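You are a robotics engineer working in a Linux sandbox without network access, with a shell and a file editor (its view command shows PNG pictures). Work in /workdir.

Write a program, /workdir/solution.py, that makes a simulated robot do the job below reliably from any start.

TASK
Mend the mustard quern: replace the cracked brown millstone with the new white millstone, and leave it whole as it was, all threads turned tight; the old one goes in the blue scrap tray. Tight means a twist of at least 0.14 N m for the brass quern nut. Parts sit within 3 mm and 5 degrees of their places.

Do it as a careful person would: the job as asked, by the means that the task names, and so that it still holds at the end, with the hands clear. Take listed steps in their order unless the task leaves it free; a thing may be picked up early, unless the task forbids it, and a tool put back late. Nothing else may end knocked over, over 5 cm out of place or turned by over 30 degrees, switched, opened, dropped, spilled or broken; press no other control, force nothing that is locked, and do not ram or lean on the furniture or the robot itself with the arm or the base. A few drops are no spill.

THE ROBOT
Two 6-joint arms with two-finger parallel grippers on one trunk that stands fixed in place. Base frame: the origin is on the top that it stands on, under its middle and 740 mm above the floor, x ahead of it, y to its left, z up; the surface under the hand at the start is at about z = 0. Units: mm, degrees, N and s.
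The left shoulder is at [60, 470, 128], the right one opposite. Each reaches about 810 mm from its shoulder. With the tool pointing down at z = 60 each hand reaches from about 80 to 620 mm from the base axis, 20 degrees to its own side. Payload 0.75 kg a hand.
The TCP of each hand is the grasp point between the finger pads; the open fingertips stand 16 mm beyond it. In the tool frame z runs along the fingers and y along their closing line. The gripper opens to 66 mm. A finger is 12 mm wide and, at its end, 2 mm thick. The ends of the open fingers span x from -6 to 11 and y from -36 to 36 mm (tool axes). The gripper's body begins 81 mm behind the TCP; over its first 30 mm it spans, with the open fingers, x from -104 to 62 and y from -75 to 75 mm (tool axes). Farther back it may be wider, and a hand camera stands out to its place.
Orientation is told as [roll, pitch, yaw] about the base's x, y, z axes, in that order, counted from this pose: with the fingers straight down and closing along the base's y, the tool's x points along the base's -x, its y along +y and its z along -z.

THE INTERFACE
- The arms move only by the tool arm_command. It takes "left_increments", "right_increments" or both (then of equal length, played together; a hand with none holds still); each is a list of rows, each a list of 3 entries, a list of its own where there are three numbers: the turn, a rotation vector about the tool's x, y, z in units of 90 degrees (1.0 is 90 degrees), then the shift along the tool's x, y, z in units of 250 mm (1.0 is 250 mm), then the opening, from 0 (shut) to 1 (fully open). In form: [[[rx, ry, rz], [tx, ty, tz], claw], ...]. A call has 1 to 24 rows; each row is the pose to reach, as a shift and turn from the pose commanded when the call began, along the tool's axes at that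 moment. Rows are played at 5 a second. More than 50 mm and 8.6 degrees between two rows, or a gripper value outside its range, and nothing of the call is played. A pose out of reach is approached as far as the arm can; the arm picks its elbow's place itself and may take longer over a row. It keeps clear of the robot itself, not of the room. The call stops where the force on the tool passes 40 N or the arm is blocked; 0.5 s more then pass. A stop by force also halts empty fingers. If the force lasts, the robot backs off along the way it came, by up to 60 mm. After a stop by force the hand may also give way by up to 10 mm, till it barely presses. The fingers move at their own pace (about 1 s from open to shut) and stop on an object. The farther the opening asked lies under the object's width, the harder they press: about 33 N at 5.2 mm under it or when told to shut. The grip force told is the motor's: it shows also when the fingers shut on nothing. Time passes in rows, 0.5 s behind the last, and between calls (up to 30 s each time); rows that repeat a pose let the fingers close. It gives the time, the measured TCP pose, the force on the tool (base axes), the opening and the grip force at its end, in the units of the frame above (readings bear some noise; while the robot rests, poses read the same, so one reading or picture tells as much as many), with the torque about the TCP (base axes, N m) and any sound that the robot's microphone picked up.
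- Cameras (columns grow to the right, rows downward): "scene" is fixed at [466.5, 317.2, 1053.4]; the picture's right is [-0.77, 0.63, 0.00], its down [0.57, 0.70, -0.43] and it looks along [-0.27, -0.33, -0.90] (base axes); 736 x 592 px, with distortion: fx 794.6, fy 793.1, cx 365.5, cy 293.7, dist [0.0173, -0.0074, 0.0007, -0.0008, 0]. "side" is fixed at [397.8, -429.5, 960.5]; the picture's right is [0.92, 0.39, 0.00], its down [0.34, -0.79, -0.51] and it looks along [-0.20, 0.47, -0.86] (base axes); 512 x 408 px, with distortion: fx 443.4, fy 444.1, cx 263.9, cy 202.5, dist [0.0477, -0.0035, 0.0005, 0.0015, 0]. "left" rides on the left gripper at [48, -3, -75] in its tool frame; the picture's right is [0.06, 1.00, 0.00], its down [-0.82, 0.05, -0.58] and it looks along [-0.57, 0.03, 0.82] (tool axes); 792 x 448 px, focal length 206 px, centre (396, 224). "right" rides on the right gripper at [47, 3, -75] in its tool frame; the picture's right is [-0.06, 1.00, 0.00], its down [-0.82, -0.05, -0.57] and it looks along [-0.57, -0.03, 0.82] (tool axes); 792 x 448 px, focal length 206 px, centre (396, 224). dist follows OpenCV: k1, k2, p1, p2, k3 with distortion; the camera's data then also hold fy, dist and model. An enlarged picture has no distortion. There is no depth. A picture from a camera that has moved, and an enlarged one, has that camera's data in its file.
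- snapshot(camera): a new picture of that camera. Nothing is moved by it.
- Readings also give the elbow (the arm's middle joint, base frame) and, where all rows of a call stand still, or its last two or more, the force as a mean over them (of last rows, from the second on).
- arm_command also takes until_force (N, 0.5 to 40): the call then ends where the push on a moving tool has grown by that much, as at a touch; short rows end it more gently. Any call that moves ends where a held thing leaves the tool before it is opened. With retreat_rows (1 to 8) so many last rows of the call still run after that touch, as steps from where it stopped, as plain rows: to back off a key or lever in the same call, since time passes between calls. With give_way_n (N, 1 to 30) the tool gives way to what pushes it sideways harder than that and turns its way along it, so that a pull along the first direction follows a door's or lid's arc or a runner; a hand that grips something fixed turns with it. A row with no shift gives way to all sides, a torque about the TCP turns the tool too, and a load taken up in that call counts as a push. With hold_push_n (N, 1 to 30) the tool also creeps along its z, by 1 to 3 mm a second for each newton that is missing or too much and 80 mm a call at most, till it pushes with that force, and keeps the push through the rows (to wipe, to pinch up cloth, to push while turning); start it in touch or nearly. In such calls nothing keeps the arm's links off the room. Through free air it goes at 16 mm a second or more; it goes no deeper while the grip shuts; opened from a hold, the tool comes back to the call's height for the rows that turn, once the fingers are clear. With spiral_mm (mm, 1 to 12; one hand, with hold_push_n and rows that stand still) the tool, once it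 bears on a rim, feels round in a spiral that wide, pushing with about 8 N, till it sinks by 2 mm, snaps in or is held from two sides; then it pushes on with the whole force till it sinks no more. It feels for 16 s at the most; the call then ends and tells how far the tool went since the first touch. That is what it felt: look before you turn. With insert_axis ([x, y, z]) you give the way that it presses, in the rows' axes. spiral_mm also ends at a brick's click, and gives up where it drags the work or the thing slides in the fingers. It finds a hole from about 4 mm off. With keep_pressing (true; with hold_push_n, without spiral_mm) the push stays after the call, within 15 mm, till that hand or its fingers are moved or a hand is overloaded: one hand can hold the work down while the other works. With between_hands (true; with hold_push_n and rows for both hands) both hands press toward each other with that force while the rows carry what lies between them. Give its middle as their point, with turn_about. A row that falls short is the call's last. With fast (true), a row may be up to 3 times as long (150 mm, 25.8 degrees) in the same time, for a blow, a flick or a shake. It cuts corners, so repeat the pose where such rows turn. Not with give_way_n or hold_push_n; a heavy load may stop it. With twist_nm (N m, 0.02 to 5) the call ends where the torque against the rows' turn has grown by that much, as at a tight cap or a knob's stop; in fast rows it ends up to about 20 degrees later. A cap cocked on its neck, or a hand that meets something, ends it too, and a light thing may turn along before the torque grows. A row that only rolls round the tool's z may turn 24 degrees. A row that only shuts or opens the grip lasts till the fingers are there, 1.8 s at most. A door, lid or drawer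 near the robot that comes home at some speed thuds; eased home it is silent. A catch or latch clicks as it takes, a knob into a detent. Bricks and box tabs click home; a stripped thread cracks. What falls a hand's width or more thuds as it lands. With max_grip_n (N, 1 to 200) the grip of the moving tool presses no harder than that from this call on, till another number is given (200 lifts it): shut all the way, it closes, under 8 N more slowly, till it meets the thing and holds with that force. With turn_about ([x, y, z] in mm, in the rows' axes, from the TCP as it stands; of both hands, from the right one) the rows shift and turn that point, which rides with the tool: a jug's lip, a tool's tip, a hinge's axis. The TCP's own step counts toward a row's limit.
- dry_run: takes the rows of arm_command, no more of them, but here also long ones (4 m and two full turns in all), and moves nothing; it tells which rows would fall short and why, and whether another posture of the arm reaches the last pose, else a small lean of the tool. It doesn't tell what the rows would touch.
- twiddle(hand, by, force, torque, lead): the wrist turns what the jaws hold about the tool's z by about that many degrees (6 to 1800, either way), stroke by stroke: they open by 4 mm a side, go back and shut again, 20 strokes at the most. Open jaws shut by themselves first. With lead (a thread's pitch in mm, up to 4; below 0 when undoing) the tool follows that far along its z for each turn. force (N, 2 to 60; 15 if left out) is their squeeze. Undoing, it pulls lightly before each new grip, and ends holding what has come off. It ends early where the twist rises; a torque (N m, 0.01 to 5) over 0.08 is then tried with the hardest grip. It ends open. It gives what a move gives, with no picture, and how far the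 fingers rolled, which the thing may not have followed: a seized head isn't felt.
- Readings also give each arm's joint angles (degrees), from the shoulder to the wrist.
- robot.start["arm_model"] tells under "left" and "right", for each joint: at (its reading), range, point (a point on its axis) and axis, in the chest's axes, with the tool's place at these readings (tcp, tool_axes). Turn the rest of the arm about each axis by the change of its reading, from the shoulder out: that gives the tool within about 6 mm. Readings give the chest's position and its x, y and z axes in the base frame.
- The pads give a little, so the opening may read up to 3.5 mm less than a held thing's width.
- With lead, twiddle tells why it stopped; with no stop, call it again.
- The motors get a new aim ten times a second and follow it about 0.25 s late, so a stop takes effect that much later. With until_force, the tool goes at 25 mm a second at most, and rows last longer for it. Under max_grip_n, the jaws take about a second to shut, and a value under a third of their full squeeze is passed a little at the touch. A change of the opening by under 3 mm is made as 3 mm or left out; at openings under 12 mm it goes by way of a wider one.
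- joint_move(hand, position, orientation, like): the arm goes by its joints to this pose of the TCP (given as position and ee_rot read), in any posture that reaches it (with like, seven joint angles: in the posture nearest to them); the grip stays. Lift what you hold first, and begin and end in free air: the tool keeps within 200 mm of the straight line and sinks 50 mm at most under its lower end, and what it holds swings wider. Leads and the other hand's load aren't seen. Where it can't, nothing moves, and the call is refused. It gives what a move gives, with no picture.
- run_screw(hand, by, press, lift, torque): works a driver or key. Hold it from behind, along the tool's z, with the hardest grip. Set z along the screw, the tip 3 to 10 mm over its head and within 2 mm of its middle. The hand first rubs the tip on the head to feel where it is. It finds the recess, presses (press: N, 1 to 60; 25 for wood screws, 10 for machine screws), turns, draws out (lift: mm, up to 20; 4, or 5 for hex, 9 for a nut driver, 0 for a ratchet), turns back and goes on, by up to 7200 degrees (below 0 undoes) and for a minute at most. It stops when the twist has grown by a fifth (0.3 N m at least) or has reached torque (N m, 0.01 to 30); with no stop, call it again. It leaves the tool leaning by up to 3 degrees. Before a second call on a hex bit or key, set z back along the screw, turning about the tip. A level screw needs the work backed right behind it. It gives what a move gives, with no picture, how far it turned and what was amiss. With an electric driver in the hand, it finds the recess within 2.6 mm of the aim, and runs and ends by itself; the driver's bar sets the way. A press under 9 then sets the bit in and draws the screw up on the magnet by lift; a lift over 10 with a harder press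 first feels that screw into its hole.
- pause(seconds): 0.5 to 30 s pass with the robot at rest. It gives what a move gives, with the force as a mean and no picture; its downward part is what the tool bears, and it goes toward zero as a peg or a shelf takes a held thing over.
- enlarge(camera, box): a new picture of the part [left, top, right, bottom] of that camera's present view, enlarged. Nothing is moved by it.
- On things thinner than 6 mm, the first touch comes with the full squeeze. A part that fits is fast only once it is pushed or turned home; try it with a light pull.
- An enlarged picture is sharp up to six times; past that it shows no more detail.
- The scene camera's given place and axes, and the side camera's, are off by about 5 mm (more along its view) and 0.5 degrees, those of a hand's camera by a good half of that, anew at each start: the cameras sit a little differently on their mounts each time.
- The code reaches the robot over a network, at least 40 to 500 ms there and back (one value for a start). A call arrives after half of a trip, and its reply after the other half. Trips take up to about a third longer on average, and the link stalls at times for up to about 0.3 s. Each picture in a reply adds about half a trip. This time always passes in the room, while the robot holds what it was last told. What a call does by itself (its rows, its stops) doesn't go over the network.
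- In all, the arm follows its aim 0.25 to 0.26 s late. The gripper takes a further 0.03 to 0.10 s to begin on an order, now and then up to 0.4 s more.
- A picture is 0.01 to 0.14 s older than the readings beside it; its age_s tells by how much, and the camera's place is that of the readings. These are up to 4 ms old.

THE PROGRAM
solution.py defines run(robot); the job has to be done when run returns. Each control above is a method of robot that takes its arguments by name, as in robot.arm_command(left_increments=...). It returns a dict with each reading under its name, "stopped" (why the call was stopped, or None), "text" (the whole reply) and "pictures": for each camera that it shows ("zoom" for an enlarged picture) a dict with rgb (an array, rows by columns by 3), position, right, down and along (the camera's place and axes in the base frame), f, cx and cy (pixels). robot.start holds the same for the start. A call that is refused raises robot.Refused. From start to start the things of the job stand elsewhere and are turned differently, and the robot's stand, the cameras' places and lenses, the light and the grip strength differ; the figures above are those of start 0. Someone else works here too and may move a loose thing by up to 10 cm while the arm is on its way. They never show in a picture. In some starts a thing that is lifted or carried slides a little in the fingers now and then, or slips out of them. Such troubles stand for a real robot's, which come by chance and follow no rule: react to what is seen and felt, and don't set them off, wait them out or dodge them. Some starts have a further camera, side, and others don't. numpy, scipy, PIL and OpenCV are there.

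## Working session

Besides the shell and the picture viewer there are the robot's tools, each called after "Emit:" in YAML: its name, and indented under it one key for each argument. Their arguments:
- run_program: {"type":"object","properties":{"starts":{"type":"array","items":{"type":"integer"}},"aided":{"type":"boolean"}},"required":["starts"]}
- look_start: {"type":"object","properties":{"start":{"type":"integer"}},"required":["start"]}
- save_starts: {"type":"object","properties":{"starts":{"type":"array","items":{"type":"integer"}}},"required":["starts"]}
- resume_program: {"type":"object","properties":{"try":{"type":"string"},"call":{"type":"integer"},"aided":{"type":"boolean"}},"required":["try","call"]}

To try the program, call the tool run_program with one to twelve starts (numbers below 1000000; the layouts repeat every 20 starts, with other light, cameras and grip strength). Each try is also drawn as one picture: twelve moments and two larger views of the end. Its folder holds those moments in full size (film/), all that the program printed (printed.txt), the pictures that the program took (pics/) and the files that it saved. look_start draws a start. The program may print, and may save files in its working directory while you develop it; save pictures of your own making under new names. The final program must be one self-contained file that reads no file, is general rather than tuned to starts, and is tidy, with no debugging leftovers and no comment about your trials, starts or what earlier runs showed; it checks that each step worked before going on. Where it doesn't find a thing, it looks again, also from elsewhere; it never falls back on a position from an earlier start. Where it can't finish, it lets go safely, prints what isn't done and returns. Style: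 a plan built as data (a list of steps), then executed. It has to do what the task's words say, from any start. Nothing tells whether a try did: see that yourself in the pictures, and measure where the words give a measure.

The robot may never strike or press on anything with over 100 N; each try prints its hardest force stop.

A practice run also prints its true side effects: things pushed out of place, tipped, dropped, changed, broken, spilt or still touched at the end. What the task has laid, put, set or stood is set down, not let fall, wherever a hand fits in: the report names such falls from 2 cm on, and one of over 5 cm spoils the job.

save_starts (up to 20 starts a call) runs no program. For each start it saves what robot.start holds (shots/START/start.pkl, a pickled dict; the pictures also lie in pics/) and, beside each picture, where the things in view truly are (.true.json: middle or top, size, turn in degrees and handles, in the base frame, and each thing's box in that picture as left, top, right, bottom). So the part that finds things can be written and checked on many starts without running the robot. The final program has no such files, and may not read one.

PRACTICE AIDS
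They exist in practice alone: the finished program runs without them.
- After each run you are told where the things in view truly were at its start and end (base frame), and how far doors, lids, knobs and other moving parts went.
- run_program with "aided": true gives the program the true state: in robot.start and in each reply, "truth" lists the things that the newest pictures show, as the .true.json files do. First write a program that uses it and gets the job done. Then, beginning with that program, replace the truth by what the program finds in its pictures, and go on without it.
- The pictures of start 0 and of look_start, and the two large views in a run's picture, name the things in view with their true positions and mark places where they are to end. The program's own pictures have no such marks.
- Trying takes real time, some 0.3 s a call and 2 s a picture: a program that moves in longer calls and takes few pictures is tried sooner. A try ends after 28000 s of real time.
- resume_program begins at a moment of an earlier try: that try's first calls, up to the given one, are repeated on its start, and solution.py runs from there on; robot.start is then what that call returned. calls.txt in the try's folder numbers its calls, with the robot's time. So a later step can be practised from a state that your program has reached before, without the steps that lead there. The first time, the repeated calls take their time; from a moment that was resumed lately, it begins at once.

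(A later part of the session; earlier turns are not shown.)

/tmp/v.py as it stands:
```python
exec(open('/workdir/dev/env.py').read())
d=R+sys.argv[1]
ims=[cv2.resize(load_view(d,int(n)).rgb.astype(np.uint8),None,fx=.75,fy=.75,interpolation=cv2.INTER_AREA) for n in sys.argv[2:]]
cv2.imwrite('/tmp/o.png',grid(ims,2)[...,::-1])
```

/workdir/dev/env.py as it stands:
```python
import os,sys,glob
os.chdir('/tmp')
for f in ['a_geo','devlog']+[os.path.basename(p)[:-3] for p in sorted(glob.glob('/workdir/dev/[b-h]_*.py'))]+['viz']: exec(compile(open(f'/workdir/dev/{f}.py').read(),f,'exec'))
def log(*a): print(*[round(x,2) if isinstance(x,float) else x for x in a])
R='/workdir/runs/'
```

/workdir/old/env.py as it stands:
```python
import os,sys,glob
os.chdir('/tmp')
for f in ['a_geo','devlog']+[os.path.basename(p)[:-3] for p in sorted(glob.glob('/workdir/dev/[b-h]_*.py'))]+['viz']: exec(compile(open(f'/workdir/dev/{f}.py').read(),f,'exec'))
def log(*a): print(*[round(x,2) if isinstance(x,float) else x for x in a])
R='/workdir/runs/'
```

Emit:
run_program:
  starts: [352,358,359,360,361,362,363,364,365,366,367,368]
  aided: true

```text
start 352: the program ran to its end; ended at 585 s after 293 calls; force stops 0; side effects: none; picture: runs/061_start352/film.png
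truly, at the start (base frame, mm): new white millstone middle [72.0, -245.0, 21.0], turned 3.0 degrees; yellow stone cover middle [182.0, 30.0, 73.0], turned 90.0 degrees; red hand wheel middle [182.0, 31.0, 122.0], turned 90.0 degrees; brass quern nut middle [182.0, 30.0, 133.0], turned 90.0 degrees; cracked brown millstone middle [182.0, 30.0, 69.0], turned 90.0 degrees; quern scrap top [217.0, 269.0, 4.0], turned 122.0 degrees; blue scrap tray middle [217.0, 269.0, 15.0], turned 122.0 degrees
truly, at the end (base frame, mm): new white millstone middle [182.0, 29.0, 69.0], turned -29.0 degrees; yellow stone cover middle [183.0, 30.0, 73.0], turned 90.0 degrees; red hand wheel middle [182.0, 31.0, 122.0], turned 89.0 degrees; brass quern nut middle [182.0, 30.0, 133.0], turned 152.0 degrees; cracked brown millstone middle [217.0, 268.0, 25.0], turned 90.0 degrees; quern scrap top [217.0, 269.0, 4.0], turned 122.0 degrees; blue scrap tray middle [217.0, 269.0, 15.0], turned 122.0 degrees
The quern is mended.

start 358: the program ran to its end; ended at 658 s after 312 calls; force stops 0; side effects: none; picture: runs/061_start358/film.png
truly, at the start (base frame, mm): new white millstone middle [278.0, 152.0, 21.0], turned -147.0 degrees; yellow stone cover middle [268.0, -80.0, 73.0], turned -90.0 degrees; red hand wheel middle [268.0, -81.0, 122.0], turned -90.0 degrees; brass quern nut middle [268.0, -80.0, 133.0], turned -90.0 degrees; cracked brown millstone middle [268.0, -80.0, 69.0], turned -90.0 degrees; quern scrap top [142.0, -258.0, 4.0], turned -99.0 degrees; blue scrap tray middle [142.0, -258.0, 15.0], turned -99.0 degrees; quern leaflet middle [510.0, 34.0, 133.0], turned -76.0 degrees
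truly, at the end (base frame, mm): new white millstone middle [269.0, -80.0, 69.0], turned -150.0 degrees; yellow stone cover middle [269.0, -79.0, 73.0], turned -90.0 degrees; red hand wheel middle [268.0, -82.0, 122.0], turned -91.0 degrees; brass quern nut middle [268.0, -80.0, 133.0], turned -34.0 degrees; cracked brown millstone middle [142.0, -257.0, 25.0], turned -90.0 degrees; quern scrap top [142.0, -258.0, 4.0], turned -99.0 degrees; blue scrap tray middle [142.0, -258.0, 15.0], turned -99.0 degrees
put the white millstone on: the white millstone did not go on
The quern is mended.

start 359: the program ran to its end; ended at 631 s after 292 calls; force stops 0; side effects: none; picture: runs/061_start359/film.png
truly, at the start (base frame, mm): new white millstone middle [137.0, 125.0, 21.0], turned -80.0 degrees; yellow stone cover middle [268.0, 20.0, 73.0], turned -90.0 degrees; red hand wheel middle [268.0, 19.0, 122.0], turned -90.0 degrees; brass quern nut middle [268.0, 20.0, 133.0], turned -90.0 degrees; cracked brown millstone middle [268.0, 20.0, 69.0], turned -90.0 degrees; quern scrap top [231.0, -174.0, 4.0], turned -111.0 degrees; blue scrap tray middle [231.0, -174.0, 15.0], turned -111.0 degrees; quern leaflet middle [570.0, 64.0, 133.0], turned -110.0 degrees
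truly, at the end (base frame, mm): new white millstone middle [269.0, 20.0, 69.0], turned -91.0 degrees; yellow stone cover middle [270.0, 19.0, 73.0], turned -90.0 degrees; red hand wheel middle [268.0, 18.0, 122.0], turned -90.0 degrees; brass quern nut middle [268.0, 20.0, 133.0], turned -39.0 degrees; cracked brown millstone middle [232.0, -173.0, 25.0], turned -89.0 degrees; quern scrap top [232.0, -173.0, 4.0], turned -111.0 degrees; blue scrap tray middle [232.0, -173.0, 15.0], turned -111.0 degrees
The quern is mended.

start 360: the program ran to its end; ended at 861 s after 393 calls; force stops 0; side effects: none; picture: runs/061_start360/film.png
truly, at the start (base frame, mm): new white millstone middle [147.0, -279.0, 21.0], turned 156.0 degrees; yellow stone cover middle [182.0, -70.0, 73.0], turned 90.0 degrees; red hand wheel middle [182.0, -69.0, 122.0], turned 90.0 degrees; brass quern nut middle [182.0, -70.0, 133.0], turned 90.0 degrees; cracked brown millstone middle [182.0, -70.0, 69.0], turned 90.0 degrees; quern scrap top [233.0, 105.0, 4.0], turned 60.0 degrees
truly, at the end (base frame, mm): new white millstone middle [182.0, -69.0, 69.0], turned 150.0 degrees; yellow stone cover middle [182.0, -69.0, 73.0], turned 90.0 degrees; red hand wheel middle [181.0, -69.0, 122.0], turned 89.0 degrees; brass quern nut middle [182.0, -70.0, 133.0], turned 122.0 degrees; cracked brown millstone middle [233.0, 104.0, 25.0], turned 120.0 degrees; quern scrap top [233.0, 105.0, 4.0], turned 60.0 degrees
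take the hand wheel off: the hand wheel slipped out of the fingers
The quern is mended.

start 361: the program ran to its end; ended at 636 s after 303 calls; force stops 0; side effects: none; picture: runs/061_start361/film.png
truly, at the start (base frame, mm): new white millstone middle [349.0, 152.0, 21.0], turned -33.0 degrees; yellow stone cover middle [268.0, -80.0, 73.0], turned -90.0 degrees; red hand wheel middle [268.0, -81.0, 122.0], turned -90.0 degrees; brass quern nut middle [268.0, -80.0, 133.0], turned -90.0 degrees; cracked brown millstone middle [268.0, -80.0, 69.0], turned -90.0 degrees; quern scrap top [312.0, -268.0, 4.0], turned -67.0 degrees; blue scrap tray middle [312.0, -268.0, 15.0], turned -67.0 degrees; quern leaflet middle [579.0, -53.0, 133.0], turned -99.0 degrees
truly, at the end (base frame, mm): new white millstone middle [268.0, -81.0, 69.0], turned -30.0 degrees; yellow stone cover middle [269.0, -79.0, 73.0], turned -90.0 degrees; red hand wheel middle [268.0, -81.0, 122.0], turned -91.0 degrees; brass quern nut middle [268.0, -80.0, 133.0], turned -30.0 degrees; cracked brown millstone middle [313.0, -267.0, 25.0], turned -120.0 degrees; quern scrap top [312.0, -268.0, 4.0], turned -67.0 degrees; blue scrap tray middle [312.0, -268.0, 15.0], turned -67.0 degrees
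The quern is mended.

start 362: the program ran to its end; ended at 634 s after 292 calls; force stops 0; side effects: none; picture: runs/061_start362/film.png
truly, at the start (base frame, mm): new white millstone middle [290.0, 202.0, 21.0], turned -172.0 degrees; yellow stone cover middle [218.0, 70.0, 73.0], turned -90.0 degrees; red hand wheel middle [218.0, 69.0, 122.0], turned -90.0 degrees; brass quern nut middle [218.0, 70.0, 133.0], turned -90.0 degrees; cracked brown millstone middle [218.0, 70.0, 69.0], turned -90.0 degrees; quern scrap top [185.0, -180.0, 4.0], turned -110.0 degrees; quern leaflet middle [483.0, 87.0, 133.0], turned -88.0 degrees; blue scrap tray middle [185.0, -180.0, 15.0], turned -110.0 degrees
truly, at the end (base frame, mm): new white millstone middle [218.0, 70.0, 69.0], turned -149.0 degrees; yellow stone cover middle [218.0, 69.0, 73.0], turned -90.0 degrees; red hand wheel middle [218.0, 69.0, 122.0], turned -91.0 degrees; brass quern nut middle [218.0, 70.0, 133.0], turned -24.0 degrees; cracked brown millstone middle [187.0, -179.0, 25.0], turned -90.0 degrees; quern scrap top [185.0, -179.0, 4.0], turned -110.0 degrees; blue scrap tray middle [185.0, -179.0, 15.0], turned -110.0 degrees; quern leaflet middle [483.0, 87.0, 133.0], turned -88.0 degrees
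The quern is mended.

start 363: the program ran to its end; ended at 651 s after 294 calls; force stops 0; side effects: none; picture: runs/061_start363/film.png
truly, at the start (base frame, mm): new white millstone middle [218.0, 174.0, 21.0], turned 178.0 degrees; yellow stone cover middle [168.0, 20.0, 73.0], turned -90.0 degrees; red hand wheel middle [168.0, 19.0, 122.0], turned -90.0 degrees; brass quern nut middle [168.0, 20.0, 133.0], turned -90.0 degrees; cracked brown millstone middle [168.0, 20.0, 69.0], turned -90.0 degrees; quern scrap top [197.0, -165.0, 4.0], turned -77.0 degrees; quern leaflet middle [444.0, -103.0, 133.0], turned -88.0 degrees; blue scrap tray middle [197.0, -165.0, 15.0], turned -77.0 degrees
truly, at the end (base frame, mm): new white millstone middle [168.0, 19.0, 69.0], turned 150.0 degrees; yellow stone cover middle [169.0, 20.0, 73.0], turned -90.0 degrees; red hand wheel middle [168.0, 19.0, 122.0], turned -90.0 degrees; brass quern nut middle [168.0, 20.0, 133.0], turned 99.0 degrees; cracked brown millstone middle [197.0, -164.0, 25.0], turned -120.0 degrees; quern scrap top [197.0, -165.0, 4.0], turned -77.0 degrees; quern leaflet middle [444.0, -103.0, 133.0], turned -88.0 degrees
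The quern is mended.

start 364: the program ran to its end; ended at 4320 s after 1411 calls; force stops 0; side effects: none; picture: runs/061_start364/film.png
truly, at the start (base frame, mm): new white millstone middle [35.0, -167.0, 21.0], turned 101.0 degrees; yellow stone cover middle [182.0, -70.0, 73.0], turned 90.0 degrees; red hand wheel middle [182.0, -69.0, 122.0], turned 90.0 degrees; brass quern nut middle [182.0, -70.0, 133.0], turned 90.0 degrees; cracked brown millstone middle [182.0, -70.0, 69.0], turned 90.0 degrees; quern scrap top [248.0, 138.0, 4.0], turned 91.0 degrees
truly, at the end (base frame, mm): new white millstone middle [181.0, -70.0, 69.0], turned 149.0 degrees; yellow stone cover middle [439.0, -273.0, 38.0], turned 60.0 degrees; red hand wheel middle [238.0, -292.0, 32.0], turned 121.0 degrees; brass quern nut middle [340.0, -172.0, 7.0], turned -24.0 degrees; cracked brown millstone middle [247.0, 137.0, 25.0], turned 120.0 degrees; quern scrap top [248.0, 137.0, 4.0], turned 92.0 degrees; blue scrap tray middle [248.0, 137.0, 15.0], turned 92.0 degrees
put the cover back: the hand did not get to the cover
put the cover back: the hand did not get to the cover
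put the cover back: the hand did not get to the cover
put the cover back: the hand did not get to the cover
put the cover back: the hand did not get to the cover
put the cover back: the hand did not get to the cover
put the cover back: the hand did not get to the cover
put the cover back: the hand did not get to the cover
put the cover back: the hand did not get to the cover
put the cover back: the hand did not get to the cover
Not done: put the cover back; put the hand wheel back; start the nut on its thread; turn the nut tight; take the hands away

start 365: the program ran to its end; ended at 756 s after 369 calls; force stops 0; side effects: none; picture: runs/061_start365/film.png
truly, at the start (base frame, mm): new white millstone middle [7.0, -184.0, 21.0], turned 152.0 degrees; yellow stone cover middle [132.0, -20.0, 73.0], turned 90.0 degrees; red hand wheel middle [132.0, -19.0, 122.0], turned 90.0 degrees; brass quern nut middle [132.0, -20.0, 133.0], turned 90.0 degrees; cracked brown millstone middle [132.0, -20.0, 69.0], turned 90.0 degrees; quern scrap top [246.0, 202.0, 4.0], turned 95.0 degrees; blue scrap tray middle [246.0, 202.0, 15.0], turned 95.0 degrees
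truly, at the end (base frame, mm): new white millstone middle [132.0, -20.0, 69.0], turned 150.0 degrees; yellow stone cover middle [131.0, -20.0, 73.0], turned 90.0 degrees; red hand wheel middle [132.0, -20.0, 122.0], turned 91.0 degrees; brass quern nut middle [132.0, -20.0, 133.0], turned -24.0 degrees; cracked brown millstone middle [246.0, 203.0, 25.0], turned 61.0 degrees; quern scrap top [246.0, 202.0, 4.0], turned 95.0 degrees; blue scrap tray middle [246.0, 202.0, 15.0], turned 95.0 degrees
The quern is mended.

start 366: the program ran to its end; ended at 677 s after 338 calls; force stops 0; side effects: none; picture: runs/061_start366/film.png
truly, at the start (base frame, mm): new white millstone middle [126.0, -197.0, 21.0], turned 79.0 degrees; yellow stone cover middle [132.0, 30.0, 73.0], turned 90.0 degrees; red hand wheel middle [132.0, 31.0, 122.0], turned 90.0 degrees; brass quern nut middle [132.0, 30.0, 133.0], turned 90.0 degrees; cracked brown millstone middle [132.0, 30.0, 69.0], turned 90.0 degrees; quern scrap top [83.0, 235.0, 4.0], turned 87.0 degrees; blue scrap tray middle [83.0, 235.0, 15.0], turned 87.0 degrees
truly, at the end (base frame, mm): new white millstone middle [133.0, 30.0, 69.0], turned 30.0 degrees; yellow stone cover middle [131.0, 30.0, 73.0], turned 90.0 degrees; red hand wheel middle [132.0, 32.0, 122.0], turned 90.0 degrees; brass quern nut middle [132.0, 30.0, 133.0], turned -179.0 degrees; cracked brown millstone middle [83.0, 235.0, 25.0], turned 29.0 degrees; quern scrap top [83.0, 235.0, 4.0], turned 87.0 degrees; blue scrap tray middle [83.0, 235.0, 15.0], turned 87.0 degrees
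start the nut on its thread: the brass nut slipped out of the fingers
The quern is mended.

start 367: the program ran to its end; ended at 595 s after 297 calls; force stops 0; side effects: none; picture: runs/061_start367/film.png
truly, at the start (base frame, mm): new white millstone middle [167.0, -207.0, 21.0], turned -41.0 degrees; yellow stone cover middle [132.0, 30.0, 73.0], turned 90.0 degrees; red hand wheel middle [132.0, 31.0, 122.0], turned 90.0 degrees; brass quern nut middle [132.0, 30.0, 133.0], turned 90.0 degrees; cracked brown millstone middle [132.0, 30.0, 69.0], turned 90.0 degrees; quern scrap top [72.0, 237.0, 4.0], turned 101.0 degrees; blue scrap tray middle [72.0, 237.0, 15.0], turned 101.0 degrees
truly, at the end (base frame, mm): new white millstone middle [132.0, 29.0, 69.0], turned -90.0 degrees; yellow stone cover middle [133.0, 31.0, 73.0], turned 90.0 degrees; red hand wheel middle [132.0, 30.0, 122.0], turned 91.0 degrees; brass quern nut middle [132.0, 30.0, 133.0], turned 134.0 degrees; cracked brown millstone middle [74.0, 237.0, 25.0], turned 30.0 degrees; quern scrap top [72.0, 237.0, 4.0], turned 101.0 degrees
The quern is mended.

start 368: the program ran to its end; ended at 607 s after 282 calls; force stops 0; side effects: none; picture: runs/061_start368/film.png
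truly, at the start (base frame, mm): new white millstone middle [308.0, 224.0, 21.0], turned -36.0 degrees; yellow stone cover middle [168.0, 20.0, 73.0], turned -90.0 degrees; red hand wheel middle [168.0, 19.0, 122.0], turned -90.0 degrees; brass quern nut middle [168.0, 20.0, 133.0], turned -90.0 degrees; cracked brown millstone middle [168.0, 20.0, 69.0], turned -90.0 degrees; quern scrap top [293.0, -185.0, 4.0], turned -76.0 degrees; blue scrap tray middle [293.0, -185.0, 15.0], turned -76.0 degrees; quern leaflet middle [536.0, -33.0, 133.0], turned -100.0 degrees
truly, at the end (base frame, mm): new white millstone middle [168.0, 20.0, 69.0], turned -31.0 degrees; yellow stone cover middle [168.0, 19.0, 73.0], turned -90.0 degrees; red hand wheel middle [168.0, 19.0, 122.0], turned -91.0 degrees; brass quern nut middle [168.0, 20.0, 133.0], turned 6.0 degrees; cracked brown millstone middle [291.0, -185.0, 25.0], turned -120.0 degrees; quern scrap top [293.0, -185.0, 4.0], turned -76.0 degrees; blue scrap tray middle [293.0, -185.0, 15.0], turned -76.0 degrees
The quern is mended.
```

```bash
cd /workdir; f=runs/061_start364/log.txt; grep -E "chosen" $f | head -4; sed -n '/#### put the cover/,/TROUBLE/p' $f | grep -v route | sed 's/  */ /g' | cut -c1-130 | head -36; echo; sed -n '/#### put the white/,/TROUBLE/p' runs/061_start358/log.txt | grep -E "in hand|lowered|over|TRUTH|look" | sed 's/  */ /g; s/| COV.*//' | cut -c1-130 | tail -16
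```

```text
  spot chosen [ 340. -180.    0.] 69.62 40.08 1.0 0.0
  spot chosen [ 240. -300.    0.] 69.43 43.29 1.0 0.0
  spot chosen [ 440. -280.    0.] 73.09 44.47 1.0 0.0
##### put the cover back
 look right news [ 0.03 0.07 0.57 0.07 -0. -0.04] 3.21 [165. 0.98 0.3 0.77] rest [0.04 0.11 0.55] [ 0.07 -0. -0.04]
 view 70
 spot cover [ 442.87 -266.57 0. ] 0.0 0.83
 examine cover [ 441.48 -263.65 -0.02] -30.15 0.0 0.2
 view 71
 trace [ 446. -288. 15.]
 view 72
 spot brass nut [ 343.33 -179.05 0. ] 0.0 0.9
 spot hand wheel [ 239.35 -298.13 0. ] 0.0 0.57
 spot cracked millstone [251.21 133.59 0. ] 0.0 0.74
 spot scrap tray [250.53 133.36 0. ] 0.0 0.6
 view 73
 look right news [-0.13 -0.14 0.88 0.1 -0.08 0.04] 5.99 [313. 1. 0.35 0.7 ] rest [0.05 0.06 0.59] [ 0.05 -0.05 0.03]
 view 74
 look right news [ 0.02 0.08 0.7 0.12 -0.07 -0.01] 5.96 [212. 1. 0.3 0.77] rest [0.11 0.21 0.67] [ 0.12 -0.06 -0.01]
 view 75
 look right news [-0.16 -0.04 0.54 0.08 -0.03 0.01] 2.77 [238. 0.99 0.4 0.66] rest [-0.06 0.06 0.48] [ 0.09 -0.01 0.01]
 view 76
 look right news [ 0.1 -0.14 0.71 0.03 -0.07 0.02] 4.08 [303. 0.99 0.34 0.63] rest [ 0.19 -0.1 0.55] [ 0.03 -0.04 0.02]
 view 77
 fallen? [ 440. -280. 39.] t0 merit 17.6 share 0.96
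 fallen? [ 440. -280. 39.] t0 merit 17.6 share 0.96
 fallen? [ 440. -280. 39.] t0 merit 17.6 share 0.95
 fallen? [ 440. -280. 39.] t0 merit 17.6 share 0.95
 lies cover [ 440.21 -279.81 0.73] 0.16 mounted False askew False
 TRUTH NEW 181,-70,69 y149 t0 | COV 439,-273,38 y60 t0 | WHL 238,-292,32 y121 t0 | NUT 340,-172,7 y-24 t0 | OLD 247,137,25 y120 t0
 look right news [ 0.12 -0.01 0.56 0.07 -0.05 -0.04] 3.47 [178. 1. 0.36 0.74] rest [0.21 0.05 0.58] [ 0.06 -0.04 -0.03]
 view 78
 spot cover [ 443.02 -266.89 0. ] 0.0 0.83
 examine cover [ 441.35 -263.6 0.03] -30.15 0.0 0.2
 view 79
 trace [ 446. -288. 15.]
 view 80
 spot brass nut [ 343.33 -179.83 0. ] 0.0 0.89
 spot hand wheel [ 239.35 -298.13 0. ] 0.0 0.57

over 337.0 tool [266.35 -82.93 188.75] w 27.6 32.5 F [ 1.9 -6.2 -4.8] [-0.01, 0.03, -0.02] 
 TRUTH NEW 267,-81,163 y-151 t0 
lowered 127.6 340.3 tool [266.5 -81.21 175.05] w 27.6 33.2 F [ 1.3 -5. -5.7] [0.06, 0.07, 0.05] 
 TRUTH NEW 268,-79,150 y-150 t1 
 look left news [ 1.64 -1.04 0.69 0.35 0.39 -0.1 ] 1.32 [57. 1. 0.61 0.65] rest [-0. -0.08 0.05] [-0.01 0.01 -0.02]
 in hand white millstone [18.14 0.18 42.93] [-1.71 -0.93 -0.01] 0.85
lowered 62.7 348.6 tool [266.73 -81.22 109.96] w 27.6 32.9 F [-0.4 0.4 -5.7] [-0.08, -0.08, -0.03] 
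 TRUTH NEW 268,-80,85 y-150 t2 
 look left news [ 0.53 -0.45 0.01 0.05 0.07 -0.1 ] 0.6 [64. 1. 0.65 0.65] rest [-0.01 -0.09 0.02] [-0.01 -0.01 -0.03]
 in hand white millstone [18.2 0.19 42.97] [-0.14 0.01 -0. ] 0.86
lowered 61.4 356.5 tool [266.73 -81.34 108.8 ] w 27.6 32.7 F [-1.2 4.4 -7.1] [-0.15, -0.06, -0.04] 
 TRUTH NEW 268,-79,83 y-151 t0 
 look left news [ 0.82 -0.36 0.02 0.11 0.21 -0.12] 1.04 [60. 1. 0.69 0.68] rest [-0.1 -0.05 -0.06] [-0.01 0.03 -0.04]
 in hand white millstone [18.29 0.18 42.99] [-0.24 -0.09 -0. ] 0.89
lowered 61.6 364.4 tool [267.24 -81.46 108.96] w 27.6 33.3 F [-0.5 1.5 -6. ] [-0.03, 0.02, -0.03] 
 TRUTH NEW 268,-80,84 y-150 t0 
```

```bash
cd /workdir; sed -n '/#### put the white/,/#### put the cover/p' runs/061_start358/log.txt | grep -E "lowered|over|letting|TROUBLE|settle" | sed 's/  */ /g; s/| COV.*//' | cut -c1-130 | tail -12; python3 /tmp/v.py 061_start364 70 74; grep -n "^def measure" -A12 dev/f_find.py; grep -n "^def find_pattern" -A40 dev/f_find.py | sed 's/^[0-9]*.//'; grep -n "COVER_PATTERN" -A3 dev/f_find.py | head
```

```text
lowered 61.6 364.4 tool [267.24 -81.46 108.96] w 27.6 33.3 F [-0.5 1.5 -6. ] [-0.03, 0.02, -0.03] 
!!! TROUBLE the white millstone did not go on 
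 settle 373.0 [0.8 0.49 1.8 ] [-0.23 -0.2 0.37] F [ 0.1 -0.9 -6.4] b [ 0.26 -0.08 -0.2 -0.29 0.04 0.23]
 settle 374.7 [-0.31 0.06 2.35] [-0.26 0.01 -0.03] F [ 0.8 -3.1 -4.7] b [ 0.25 0.03 -0.19 -0.24 0.04 0.21]
 settle 376.3 [-0.13 -0.05 4.84] [-0.21 -0.06 -0.11] F [-1.7 6.8 -7.3] b [ 0.25 0.09 0.14 -0.2 -0.24 0.13]
 settle 378.2 [-0.21 -0.02 -0.34] [-0.05 0.04 -0.18] F [-1.2 2.7 -6.9] b [ 0.24 0.12 0.06 -0.13 -0.16 0.03]
over 378.2 tool [266.65 -81.58 187.22] w 27.6 32.8 F [-1.2 2.7 -6.9] [-0.1, -0.12, -0.02] 
lowered 129.4 381.1 tool [266.77 -82.01 176.99] w 27.6 32.7 F [ 0.2 -0.7 -5.6] [-0.09, -0.04, -0.02] 
lowered 56.1 389.4 tool [266.71 -81.96 103.67] w 27.6 32.7 F [-1.2 2.1 -6.5] [-0.15, -0.09, 0.01] 
lowered 47.5 392.8 tool [267.02 -82.87 94.92] w 27.6 32.7 F [ 1.5 -3.3 -2. ] [-0.01, 0.22, -0.07] 
letting go 392.8 tool [267.02 -82.87 94.92] w 27.6 32.7 F [ 1.5 -3.3 -2. ] [-0.01, 0.22, -0.07] 
##### put the cover back
171:def measure(shape, frame, views, freedom, others=(), reach=4.0):
172-    """Like fit_outline, but a wheel or a stone may be turned about its axis by any angle."""
173-    frame, share = fit_outline(shape, frame, views, freedom, others, reach)
174-    if shape in (WHEEL, STONE):
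175-        frame = frame @ upright((0, 0, 0), (spoke_turn if shape is WHEEL else hole_turn)(views, frame))
176-        frame, share = fit_outline(shape, frame, views, np.minimum(freedom, 2), others, 1.0)
177-    return frame, share
178-
179-
180-def edge_layers(view, colour, spread):
181-    """For each of eight directions, how much edge faces that way within a spread of each pixel, on or beside a colour."""
182-    down, right = np.gradient(blur(np.sqrt(view.rgb + 12), 0.8), axis=(0, 1))
183-    strengths = np.array([2 * norm(right * x + down * y, axis=-1) for x, y, _ in map(heading, np.arange(8) * 22.5)])
def find_pattern(view, pattern, stances, low, high):
    """The frame between two corners at which a pattern of colours fits best, and its fit (up to 1).

    pattern: (colour, points on the thing, weight); stances: the frames in which the thing may rest at x = y = 0.
    """
    maps = colour_maps(view)

    def fit(places, stance, count):
        total = 0.0
        for colour, points, weight in pattern:
            pixels = view.project(places[:, None] + carry(stance, points[:count]))
            seen = sample(view.clear, pixels)
            enough = count * (0.6 if weight > 0 else 0.3)
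            total += weight * (sample(maps[colour], pixels) * seen).sum(1) / np.maximum(seen.sum(1), enough)
        return total

    coarse, fine, found = level_grid(low, high, 5.0), level_grid((-3, -3), (3.1, 3.1), 1.5), []
    for stance in stances:
        places = (coarse[np.argsort(fit(coarse, stance, 16))[-40:], None] + fine).reshape(-1, 3)
        scores = fit(places, stance, 48)
        peak = (scores > scores.max() - 0.02) & (norm(places - places[scores.argmax()], axis=1) < 12)
        found.append((moved(stance, places[peak].mean(0)), float(scores.max())))
    return max(found, key=lambda entry: entry[1])


def find_trace(view, earlier, colour, radius, table, low, high):
    """Where between two corners most of a colour has come onto the table since an earlier view; None if nowhere."""
    (values, points, _), (old, _, _) = (plan_view(each, colour_maps(each)[colour], 15, low, high, 4.0)
                                        for each in (view, earlier))
    values = blur(np.maximum(0, values - cv2.dilate(old, disc(2))) * table.was_bare(points), 0.15 * radius)
    return points.reshape(-1, 3)[values.argmax()] if values.max() > 0.1 else None


def find_leaflet(view, low, high):
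    """The likeliest frame of a leaflet that stands between two corners and faces the robot, and its fit."""
    maps = colour_maps(view)
    table = blur(maps["table"], 2)
    paper = blur(cv2.dilate(maps["white"] * (1 - maps["table"]), disc(2)), 2)
    face = Leaflet.on_front(*(values.ravel() for values in np.meshgrid(np.linspace(-0.9, 0.9, 5), [0.1, 0.4, 0.8])))
    across = np.concatenate([np.linspace(-0.9, 0.9, 12), np.repeat([-1, 1], 6)])
    up = np.concatenate([np.zeros(12), np.tile(np.linspace(0.08, 0.8, 6), 2)])
255:COVER_PATTERN = [("yellow", ring(38, 51, 45), 0.6), ("yellow", ring(20, 34, 70), 0.4), ("yellow", ring(60, 68, 30), -0.7)]
256-WHITE_PATTERN = [("white", ring(30, 47, 26), 0.85), ("black", ring(0, 11, 40), 0.15), ("white", ring(56, 68, 26), -0.9)]
257-BROWN_PATTERN = [("brown", ring(30, 47, 26), 0.85), ("black", ring(0, 11, 40), 0.15), ("brown", ring(54, 62, 26), -0.3)]
258-TRAY_PATTERN = [("blue", ring(0, 50, 15, Tray.OBLONG), 0.4), ("blue", ring(54, 68, 30, Tray.OBLONG), 0.6),
```

View /tmp/o.png

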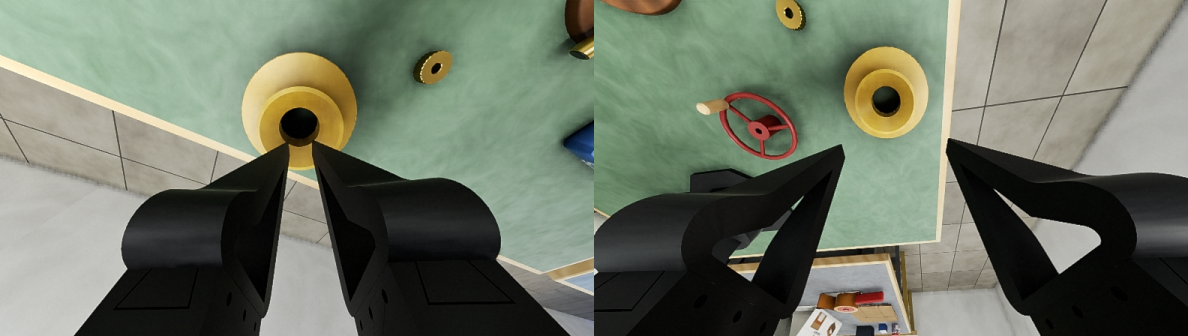

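```bash
cd /workdir; ls; ls dev; wc -l dev/*.py; cat build.sh
```

```text
__pycache__
build.sh
dev
ev.py
lg.sh
margins.py
mont.py
mv.py
old
pics
rl.sh
runs
shots
slips.py
solution.py
start0
sv.py
a_geo.py
b_table.py
base0.py
c_shapes.py
d_kin.py
devlog.py
e1.py
e2.py
e_arm.py
edit.py
env.py
f_find.py
fallback_v1.py.txt
fallback_v2.py.txt
fallback_v3.py.txt
g_room.py
gremlin.txt
h_job.py
hunt_proto.txt
resume.txt
viz.py
x10.py
x11.py
x3.py
x4.py
x5.py
x6.py
x7.py
x8.py
x9.py
z_plan.py
   152 dev/a_geo.py
   140 dev/b_table.py
    29 dev/base0.py
   320 dev/c_shapes.py
   124 dev/d_kin.py
    86 dev/devlog.py
    17 dev/e1.py
    29 dev/e2.py
   229 dev/e_arm.py
     5 dev/edit.py
     5 dev/env.py
   259 dev/f_find.py
   119 dev/g_room.py
   855 dev/h_job.py
    37 dev/viz.py
    13 dev/x10.py
    42 dev/x11.py
    11 dev/x3.py
    33 dev/x4.py
    35 dev/x5.py
    32 dev/x6.py
    47 dev/x7.py
    16 dev/x8.py
    24 dev/x9.py
    53 dev/z_plan.py
  2712 total
#!/bin/sh
# build.sh tail.py : dev build (with logging); build.sh final : the tidy program
cd /workdir
if [ "$1" = final ]; then cat dev/a_geo.py $(ls dev/[b-h]_*.py) dev/z_plan.py | grep -v '# DEV$' | sed 's/  # FINAL$//' > solution.py
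else cat dev/a_geo.py dev/devlog.py $(ls dev/[b-h]_*.py) "$@" | grep -v '# FINAL$' > solution.py; fi
python3 -m py_compile solution.py
```

```bash
cd /workdir; sed -n 1,330p dev/h_job.py
```

```text
# ---------------------------------------------------------------- the parts

SPINDLE, THREAD, PITCH, TWIST = 136.0, 133.5, 1.25, 0.25
REACH = np.array([-150.0, -480.0]), np.array([540.0, 480.0])
SLIDES = [pose(), pose(6 * Z), *(pose(10 * Z, turn(angle * Y)) @ pose(-10 * Z) for angle in (-9, 9))]
ATTITUDES = np.array(attitudes(900))
TURNED_OVER = pose(NUT.height * Z, turn(180 * X))


class Part:
    """A loose thing: what it looks like, how it is held, and where it is.

    least: the fit of its pattern from which it counts as found; stances: the frames in which it stands on the table;
    seat: the height of its foot on the quern; entry: the height of its foot where it meets what guides it there;
    holds: tool poses in its own frame; openings: of the fingers to come, to hold, and as read while holding;
    pinches: more (hold, width) for when it lies askew; period: the turn after which it looks the same;
    load: its weight, in millstones.
    """

    def __init__(self, name, shape, pattern, least, stances=(pose(),), seat=0.0, entry=SPINDLE, holds=(),
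                 openings=(0, 0, 0), pinches=(), period=0.0, load=0.0):
        self.name, self.shape, self.pattern, self.least, self.stances = name, shape, pattern, least, stances
        self.seat, self.entry, self.holds, self.pinches, self.period, self.load = seat, entry, holds, pinches, period, load
        self.opening, self.squeeze, self.width = openings
        self.colour = pattern[0][0]
        self.hull = np.vstack([(0, 0, 0), *(circle(shape.radius, height, spacing=20)[0] for height in (0, shape.height))])
        self.frame = None
        self.mounted = self.askew = self.lost = self.has_fallen = False

    @property
    def place(self):
        return self.frame[:3, 3]

    @property
    def yaw(self):
        return bearing(self.frame[:3, 0])

    @property
    def post(self):
        if self.lost:
            return (*self.place[:2], self.shape.radius + 40, SPINDLE + self.shape.radius)
        points = carry(self.frame, self.hull)
        middle = points[:, :2].mean(0)
        return (*middle, norm(points[:, :2] - middle, axis=1).max(), points[:, 2].max())

    def freedom(self, shift, rise, yaw):
        return [shift, shift, rise, 0, 0, yaw if self.period else 0]

    def gape(self, width):
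        """The fingers' opening on their way to a grip of some width; a part that lies askew may leave them little room."""
        return width + (self.opening - self.width) * (0.7 if self.askew else 1)

    def over(self, hold, height):
        """The tool's pose on its way to a hold: from above or, if the part lies askew, along the fingers."""
        tool = self.frame @ hold
        return moved(tool, height * (-tool[:3, 2] if self.askew else Z))

    def stance_for(self, hold, width):
        """The most upright frame on the table for the part in a hold, and how much is wrong with that.

        A large part would roll away from a steep one; it rather stays the wrong way up, as low as it can lie.
        """
        ups, body, middle = ATTITUDES[:, 2, :3], filling(self.shape), middle_of(self.shape)
        foot = (ups @ body[::1 + len(body) // 3000].T).min(1)
        rise = np.maximum(0, foot + 2 - (ups @ carry(hold, hand_points(self.gape(width), 0, 5)).T).min(1))
        tilts = np.degrees(np.arccos(ups[:, 2].clip(-1, 1)))
        faults = np.where((tilts < 62) | (self.shape is NUT), tilts, 100 + 2 * (ups @ middle - foot))
        faults += 3 * rise + 200 * (rise > 10) + 200 * (ups @ hold[:3, 2] > -0.4)
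        best = faults.argmin()
        return moved(ATTITUDES[best], [*-carry(ATTITUDES[best], middle)[:2], rise[best] - foot[best]]), faults[best]


def holds_from_above(height, yaws=range(0, 360, 15), offset=0.0, lean=0.0):
    """Tool poses round a part's axis, which passes the offset along the tool's x; a lean adds to the reach."""
    return [pointing_down(Z * height, yaw) @ pose(axes=turn(-lean * Y)) @ pose(-offset * X) for yaw in yaws]


def pinches_about(frames, depths, width):
    """(hold, width) from every side, for fingers that shut along the y axes of some frames."""
    return [(frame @ pose(axes=turn(lean * Y)) @ pose([-3, 0, -depth]), width)
            for frame, lean, depth in product(frames, range(0, 360, 15), depths)]


def make_parts():
    """The nut, the wheel and the stones are gripped by their hubs, the cover from inside its neck."""
    def across(height, spacing):
        return [upright(height * Z, yaw) for yaw in range(0, 360, spacing)]

    def faces(height):
        return [pose(height * Z, turn(angle * X)) for angle in (-90, 90)]

    spokes = [upright(5 * heading(spoke) + 26 * Z, spoke + flip) for spoke in (0, 120, 240) for flip in (0, 180)]
    stone = dict(seat=48, openings=(48, 0, 27), period=60, load=1,
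                 holds=holds_from_above(44.5, offset=2.5) + holds_from_above(46.5, offset=-0.7, lean=25),
                 pinches=pinches_about(across(34, 30), [11], 27) + pinches_about(faces(13), [42], 24))
    return {
        "nut": Part("brass nut", NUT, NUT_PATTERN, 0.5, seat=126, holds=holds_from_above(18.5), openings=(40, 0, 26),
                    pinches=pinches_about(across(7, 15), [11, 13, 15], 26) + pinches_about(faces(7), [17, 21], 12), load=0.1),
        "wheel": Part("hand wheel", WHEEL, WHEEL_PATTERN, 0.35, seat=90, holds=holds_from_above(35, (60, 180, 300), -2),
                      openings=(44, 0, 27.5), pinches=pinches_about(spokes + across(10, 30), [11], 27.5), period=360, load=0.3),
        "cover": Part("cover", COVER, COVER_PATTERN, 0.55, seat=35, entry=74, holds=holds_from_above(72, offset=2.5),
                      openings=(15, 66, 24.5), load=0.35),
        "old stone": Part("cracked millstone", STONE, BROWN_PATTERN, 0.55, **stone),
        "new stone": Part("white millstone", STONE, WHITE_PATTERN, 0.55, **stone),
        "tray": Part("scrap tray", TRAY, TRAY_PATTERN, 0.45, [upright((0, 0, 0), yaw) for yaw in range(0, 180, 12)],
                     period=180),
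    }


# ---------------------------------------------------------------- the workshop

class Workshop:
    """The robot, and what it knows about the table and the things on it."""

    HOVER, TURNING, GENTLY, SURE = 50.0, 36.0, 2.2, 0.15

    def __init__(self, robot):
        self.robot, self.table, self.parts = robot, TableMap(), make_parts()
        self.arms = [Arm(robot, side, self.table) for side in ("left", "right")]
        self.room = Room(self.arms)
        self.cameras = [camera for camera in ("scene", "side") if camera in robot.start["pictures"]]
        self.scene = self.quern = None
        self.yaws, self.resting, self.eases, self.bad_spots, self.false_starts = {}, set(), {}, [], 0

    # ---- what is where

    def holder(self, part):
        return next((arm for arm in self.arms if arm.part is part), None)

    def standing(self, but=None):
        return [part for part in self.parts.values() if part is not but and part.frame is not None and not self.holder(part)]

    def on_quern(self, height, yaw=0.0):
        return upright(self.quern[:3, 3] + height * Z, yaw)

    def height_of(self, frame):
        return frame[2, 3] - self.quern[2, 3]

    def off_axis(self, frame):
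        return norm(frame[:2, 3] - self.quern[:2, 3])

    def in_tray(self, frame):
        return TRAY.outside((inverse(self.parts["tray"].frame) @ frame)[:3, 3]) < 0

    def seats_of(self, part):
        """The frames in which a part sits on the quern as it did."""
        return [self.on_quern(part.seat, self.yaws.get(part.shape, 0.0) + extra)
                for extra in np.arange(0, 360, 45 if part.shape is NUT else part.period or 360)]

    def posts(self, work=None):
        """The things on the table as posts, but for those at the place where a hand is to work.

        Till the table has been seen, anything may stand anywhere.
        """
        if self.scene is None:
            return [(0, 0, 2000, Leaflet.HEIGHT)]
        posts = [part.post for part in self.standing()]
        if self.quern is not None:
            posts += [(*self.quern[:2, 3], radius, top) for radius, top in ((82, 35), (105, 28), (51, 48), (5, SPINDLE))]
        return [post for post in posts if work is None or norm(work[:2, 3] - post[:2]) > post[2]]

    def neighbours(self, part, place=None):
        """The shapes round a part, or round another place where it may be."""
        place = part.place if place is None else place
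        near = [other for other in self.standing(part) if norm((other.place - place)[:2]) < 130 + other.shape.radius]
        return [(other.shape, other.frame) for other in near if not other.lost] + [(BASE, self.quern)]

    # ---- looking

    def picture(self, camera="scene", box=None):
        """A picture of a fixed camera, or a part of it, with what the arms hide marked."""
        if box is None:
            view = View(self.robot.snapshot(camera=camera)["pictures"][camera])
        else:
            view = View(self.robot.enlarge(camera=camera, box=box)["pictures"]["zoom"])
        for arm in self.arms:
            joints, cube = arm.chain.solve(arm.angles)[1], block(*[(-36, 36)] * 3)
            for link in ((1, 2), (2, 4), (4, 5)):
                view.hide((joints[link, None] + cube).reshape(-1, 3))
            for points in (HAND[HAND[:, 0] > -26], HAND[HAND[:, 0] < -26]):
                view.hide(carry(arm.tool, points))
            if arm.part:
                view.hide(carry(arm.held, arm.part.hull))
        keep_view(view)  # DEV
        return view

    def spot(self, part, view, span=None):
        """Look for a part by its colours, near its last place or everywhere.

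        Returns its likeliest frame, and by how much the fit is better than needed.
        """
        low, high = REACH if span is None else (part.place[:2] - span, part.place[:2] + span)
        frame, fit = find_pattern(view, part.pattern, [pose(part.seat * Z)] if part.mounted else part.stances, low, high)
        log('  spot', part.name, frame[:3, 3], tilt_of(frame), fit)  # DEV
        if part.shape is TRAY:
            frame = fit_outline(TRAY, frame, [view], part.freedom(6, 0, 7), reach=8)[0]
        elif part.frame is not None:
            frame = upright(frame[:3, 3], part.yaw)
        return frame, fit - part.least

    def glance(self):
        """Follow the loose things in a new picture of the scene camera."""
        view = self.picture()
        self.eases.clear()
        for part in self.standing():
            if not (part.mounted or part.askew or part.lost):
                frame, margin = self.spot(part, view, 130)
                if margin > self.SURE and norm(frame[:3, 3] - part.place) > 8:
                    part.frame = frame

    def lookouts(self):
        """Pictures of the whole table: from the fixed cameras with the arms aside, then from the hands."""
        for camera in self.cameras:
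            self.withdraw()
            yield self.picture(camera)
        for x, y, yaw in ((290, 280, 0), (220, 130, 70), (90, 260, -60), (330, 400, 120), (60, 240, 110)):
            for arm in self.arms:
                arm.claw = arm.claw if arm.part else 1.0
                with suppress(Trouble):
                    self.go(arm, pointing_down([x, arm.sign * y, 250], bearing([x - 60, arm.sign * (y - 470)]) + arm.sign * yaw))
                    yield arm.look()

    def search(self, part):
        """Find a part, looking from one place after another till it is seen for sure; else take the best find."""
        finds = []
        for view in self.lookouts():
            finds.append(self.spot(part, view))
            if finds[-1][1] > self.SURE:
                break
        frame, margin = max(finds, key=lambda find: find[1])
        if margin < 0:
            raise Trouble(f"the {part.name} is nowhere to be seen")
        part.frame = frame

    def views_of(self, place):
        """Pictures of a place from the scene camera and, from several sides, from the hands."""
        self.withdraw()
        self.glance()
        pixels = self.scene.project(place * [1, 1, 0] + block((-130, 130), (-130, 130), (0, 150)))
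        low, high = np.clip([pixels.min(0), pixels.max(0)], 0, self.scene.size).astype(int)
        views = [self.picture(box=[*low.tolist(), *high.tolist()])] if (high - low).min() > 80 else []
        level = 190 + 45 * (norm(place[:2] - self.quern[:2, 3]) < 150)
        for arm in sorted(self.arms, key=lambda arm: norm(place - arm.chain.shoulder)):
            inward, arm.claw = unit((arm.chain.shoulder - place) * [1, 1, 0]), 1.0
            for yaw in bearing(-inward) + np.array([-120, -40, 40, 120]):
                tools = [pointing_down(place * [1, 1, 0] + back * inward + (level - sink) * Z, yaw)
                         for back, sink in ((0, 0), (0, 20), (50, 20), (-50, 0), (100, 20))]
                tools = [tool for tool in tools if self.room.ease(arm, tool, 10, 0, self.posts(tool), 22) is not None]
                with suppress(Trouble, IndexError):
                    self.go(arm, tools[0])
                    views.append(arm.look())
            if len(views) > 3:
                break
        return views

    def lies_at(self, part, place):
        """Whether a lost part lies at a place, in whatever way. A nut looks the same from both ends."""
        views = self.views_of(place)
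        if len(views) < 2:
            return False
        guess = self.seats_of(part)[0] if norm(place[:2] - self.quern[:2, 3]) < 60 else upright(place * [1, 1, 0])
        frame, merit = find_fallen(part.shape, part.colour, views, place, self.neighbours(part, place), [guess])
        if merit < 5.5:
            return False
        if part.shape is NUT and frame[:3, 2] @ part.frame[:3, 2] < 0:
            frame = frame @ TURNED_OVER
        level = tilt_of(frame) < 6
        part.mounted = level and self.off_axis(frame) < 4 and self.height_of(frame) < part.seat + 12
        part.askew, part.lost = not (part.mounted or level and frame[2, 3] < 4 and not self.in_tray(frame)), False
        part.frame = frame if part.askew else upright(frame[:3, 3], bearing(frame[:3, 0]) if part.period else part.yaw)
        log('  lies', part.name, frame[:3, 3], tilt_of(frame), 'mounted', part.mounted, 'askew', part.askew); truth(self.robot, True)  # DEV
        return True

    def hunt(self, part):
        """Find a lost part: where its colour shows on the table, where it was last, on the quern or in the tray."""
        part.lost, part.mounted, tried = True, False, []
        for view in self.lookouts():
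            for shape, frame in [(BASE, self.quern), *((other.shape, other.frame) for other in self.standing(part))]:
                view.hide(carry(frame, filling(shape)))
            for frame in self.room.leaflets:
                view.hide(carry(frame, Leaflet.CORNERS))
            trace = find_trace(view, self.scene, part.colour, part.shape.radius, self.table, *REACH)
            log('  trace', trace)  # DEV
            for place in (trace, part.place, self.on_quern(part.seat)[:3, 3], self.parts["tray"].place):
                if place is not None and all(norm((place - other)[:2]) > 70 for other in tried):
                    tried.append(place)
                    if self.lies_at(part, place):
                        return
        raise Trouble(f"the {part.name} is nowhere to be seen")

    def find_knob(self, arm, frame, views, known):
        """A wheel's frame turned to the spoke that bears the knob; while that is in doubt, the hand looks again."""
        sense = np.sign(arm.angles[5] or 1)
        for _ in range(3):
            signs = knob_signs(views, frame) + [0.6 * known, 0, 0]
            log('  knob', signs)  # DEV
            if np.diff(np.sort(signs))[-1] > 0.4:
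                break
            with suppress(Trouble):
                self.go(arm, moved(arm.tool, vector=50 * sense * Z))
            views = views + [arm.look()]
        return frame @ upright((0, 0, 0), 120 * np.argmax(signs))

    def examine(self, arm, part):
        """See with the hand camera whether a part is there and, unless it lies askew, measure it anew."""
        view, before, others = arm.look(), part.frame, self.neighbours(part)
        if part.askew:
            return fit_outline(part.shape, before, [view], [2, 2, 2, 3, 3, 3], others, 3)[1] > 0.55
        spotted, margin = (None, -1) if part.mounted else self.spot(part, view, 130)
        freedom = part.freedom(5, 5 if part.mounted or part.shape is STONE else 0.5, 5)
        frame, share = measure(part.shape, before if margin < 0 else spotted, [view], freedom, others, 6)
        log('  examine', part.name, frame[:3, 3], bearing(frame[:3, 0]), tilt_of(frame), share)  # DEV
        if share < (0.7 if margin < 0 and not part.mounted else 0.55):
            return False
        shift, vector = gap(before, frame)
        part.frame = frame
        if part.shape is WHEEL:
            part.frame = self.find_knob(arm, frame, [view], norm(shift) < 8 and norm(vector) < 20)
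        return True

    # ---- getting about

    def rest(self, arm):
        if arm.side not in self.resting:
            self.travel(arm, arm.home)
            self.resting.add(arm.side)

    def go(self, arm, goal):
```

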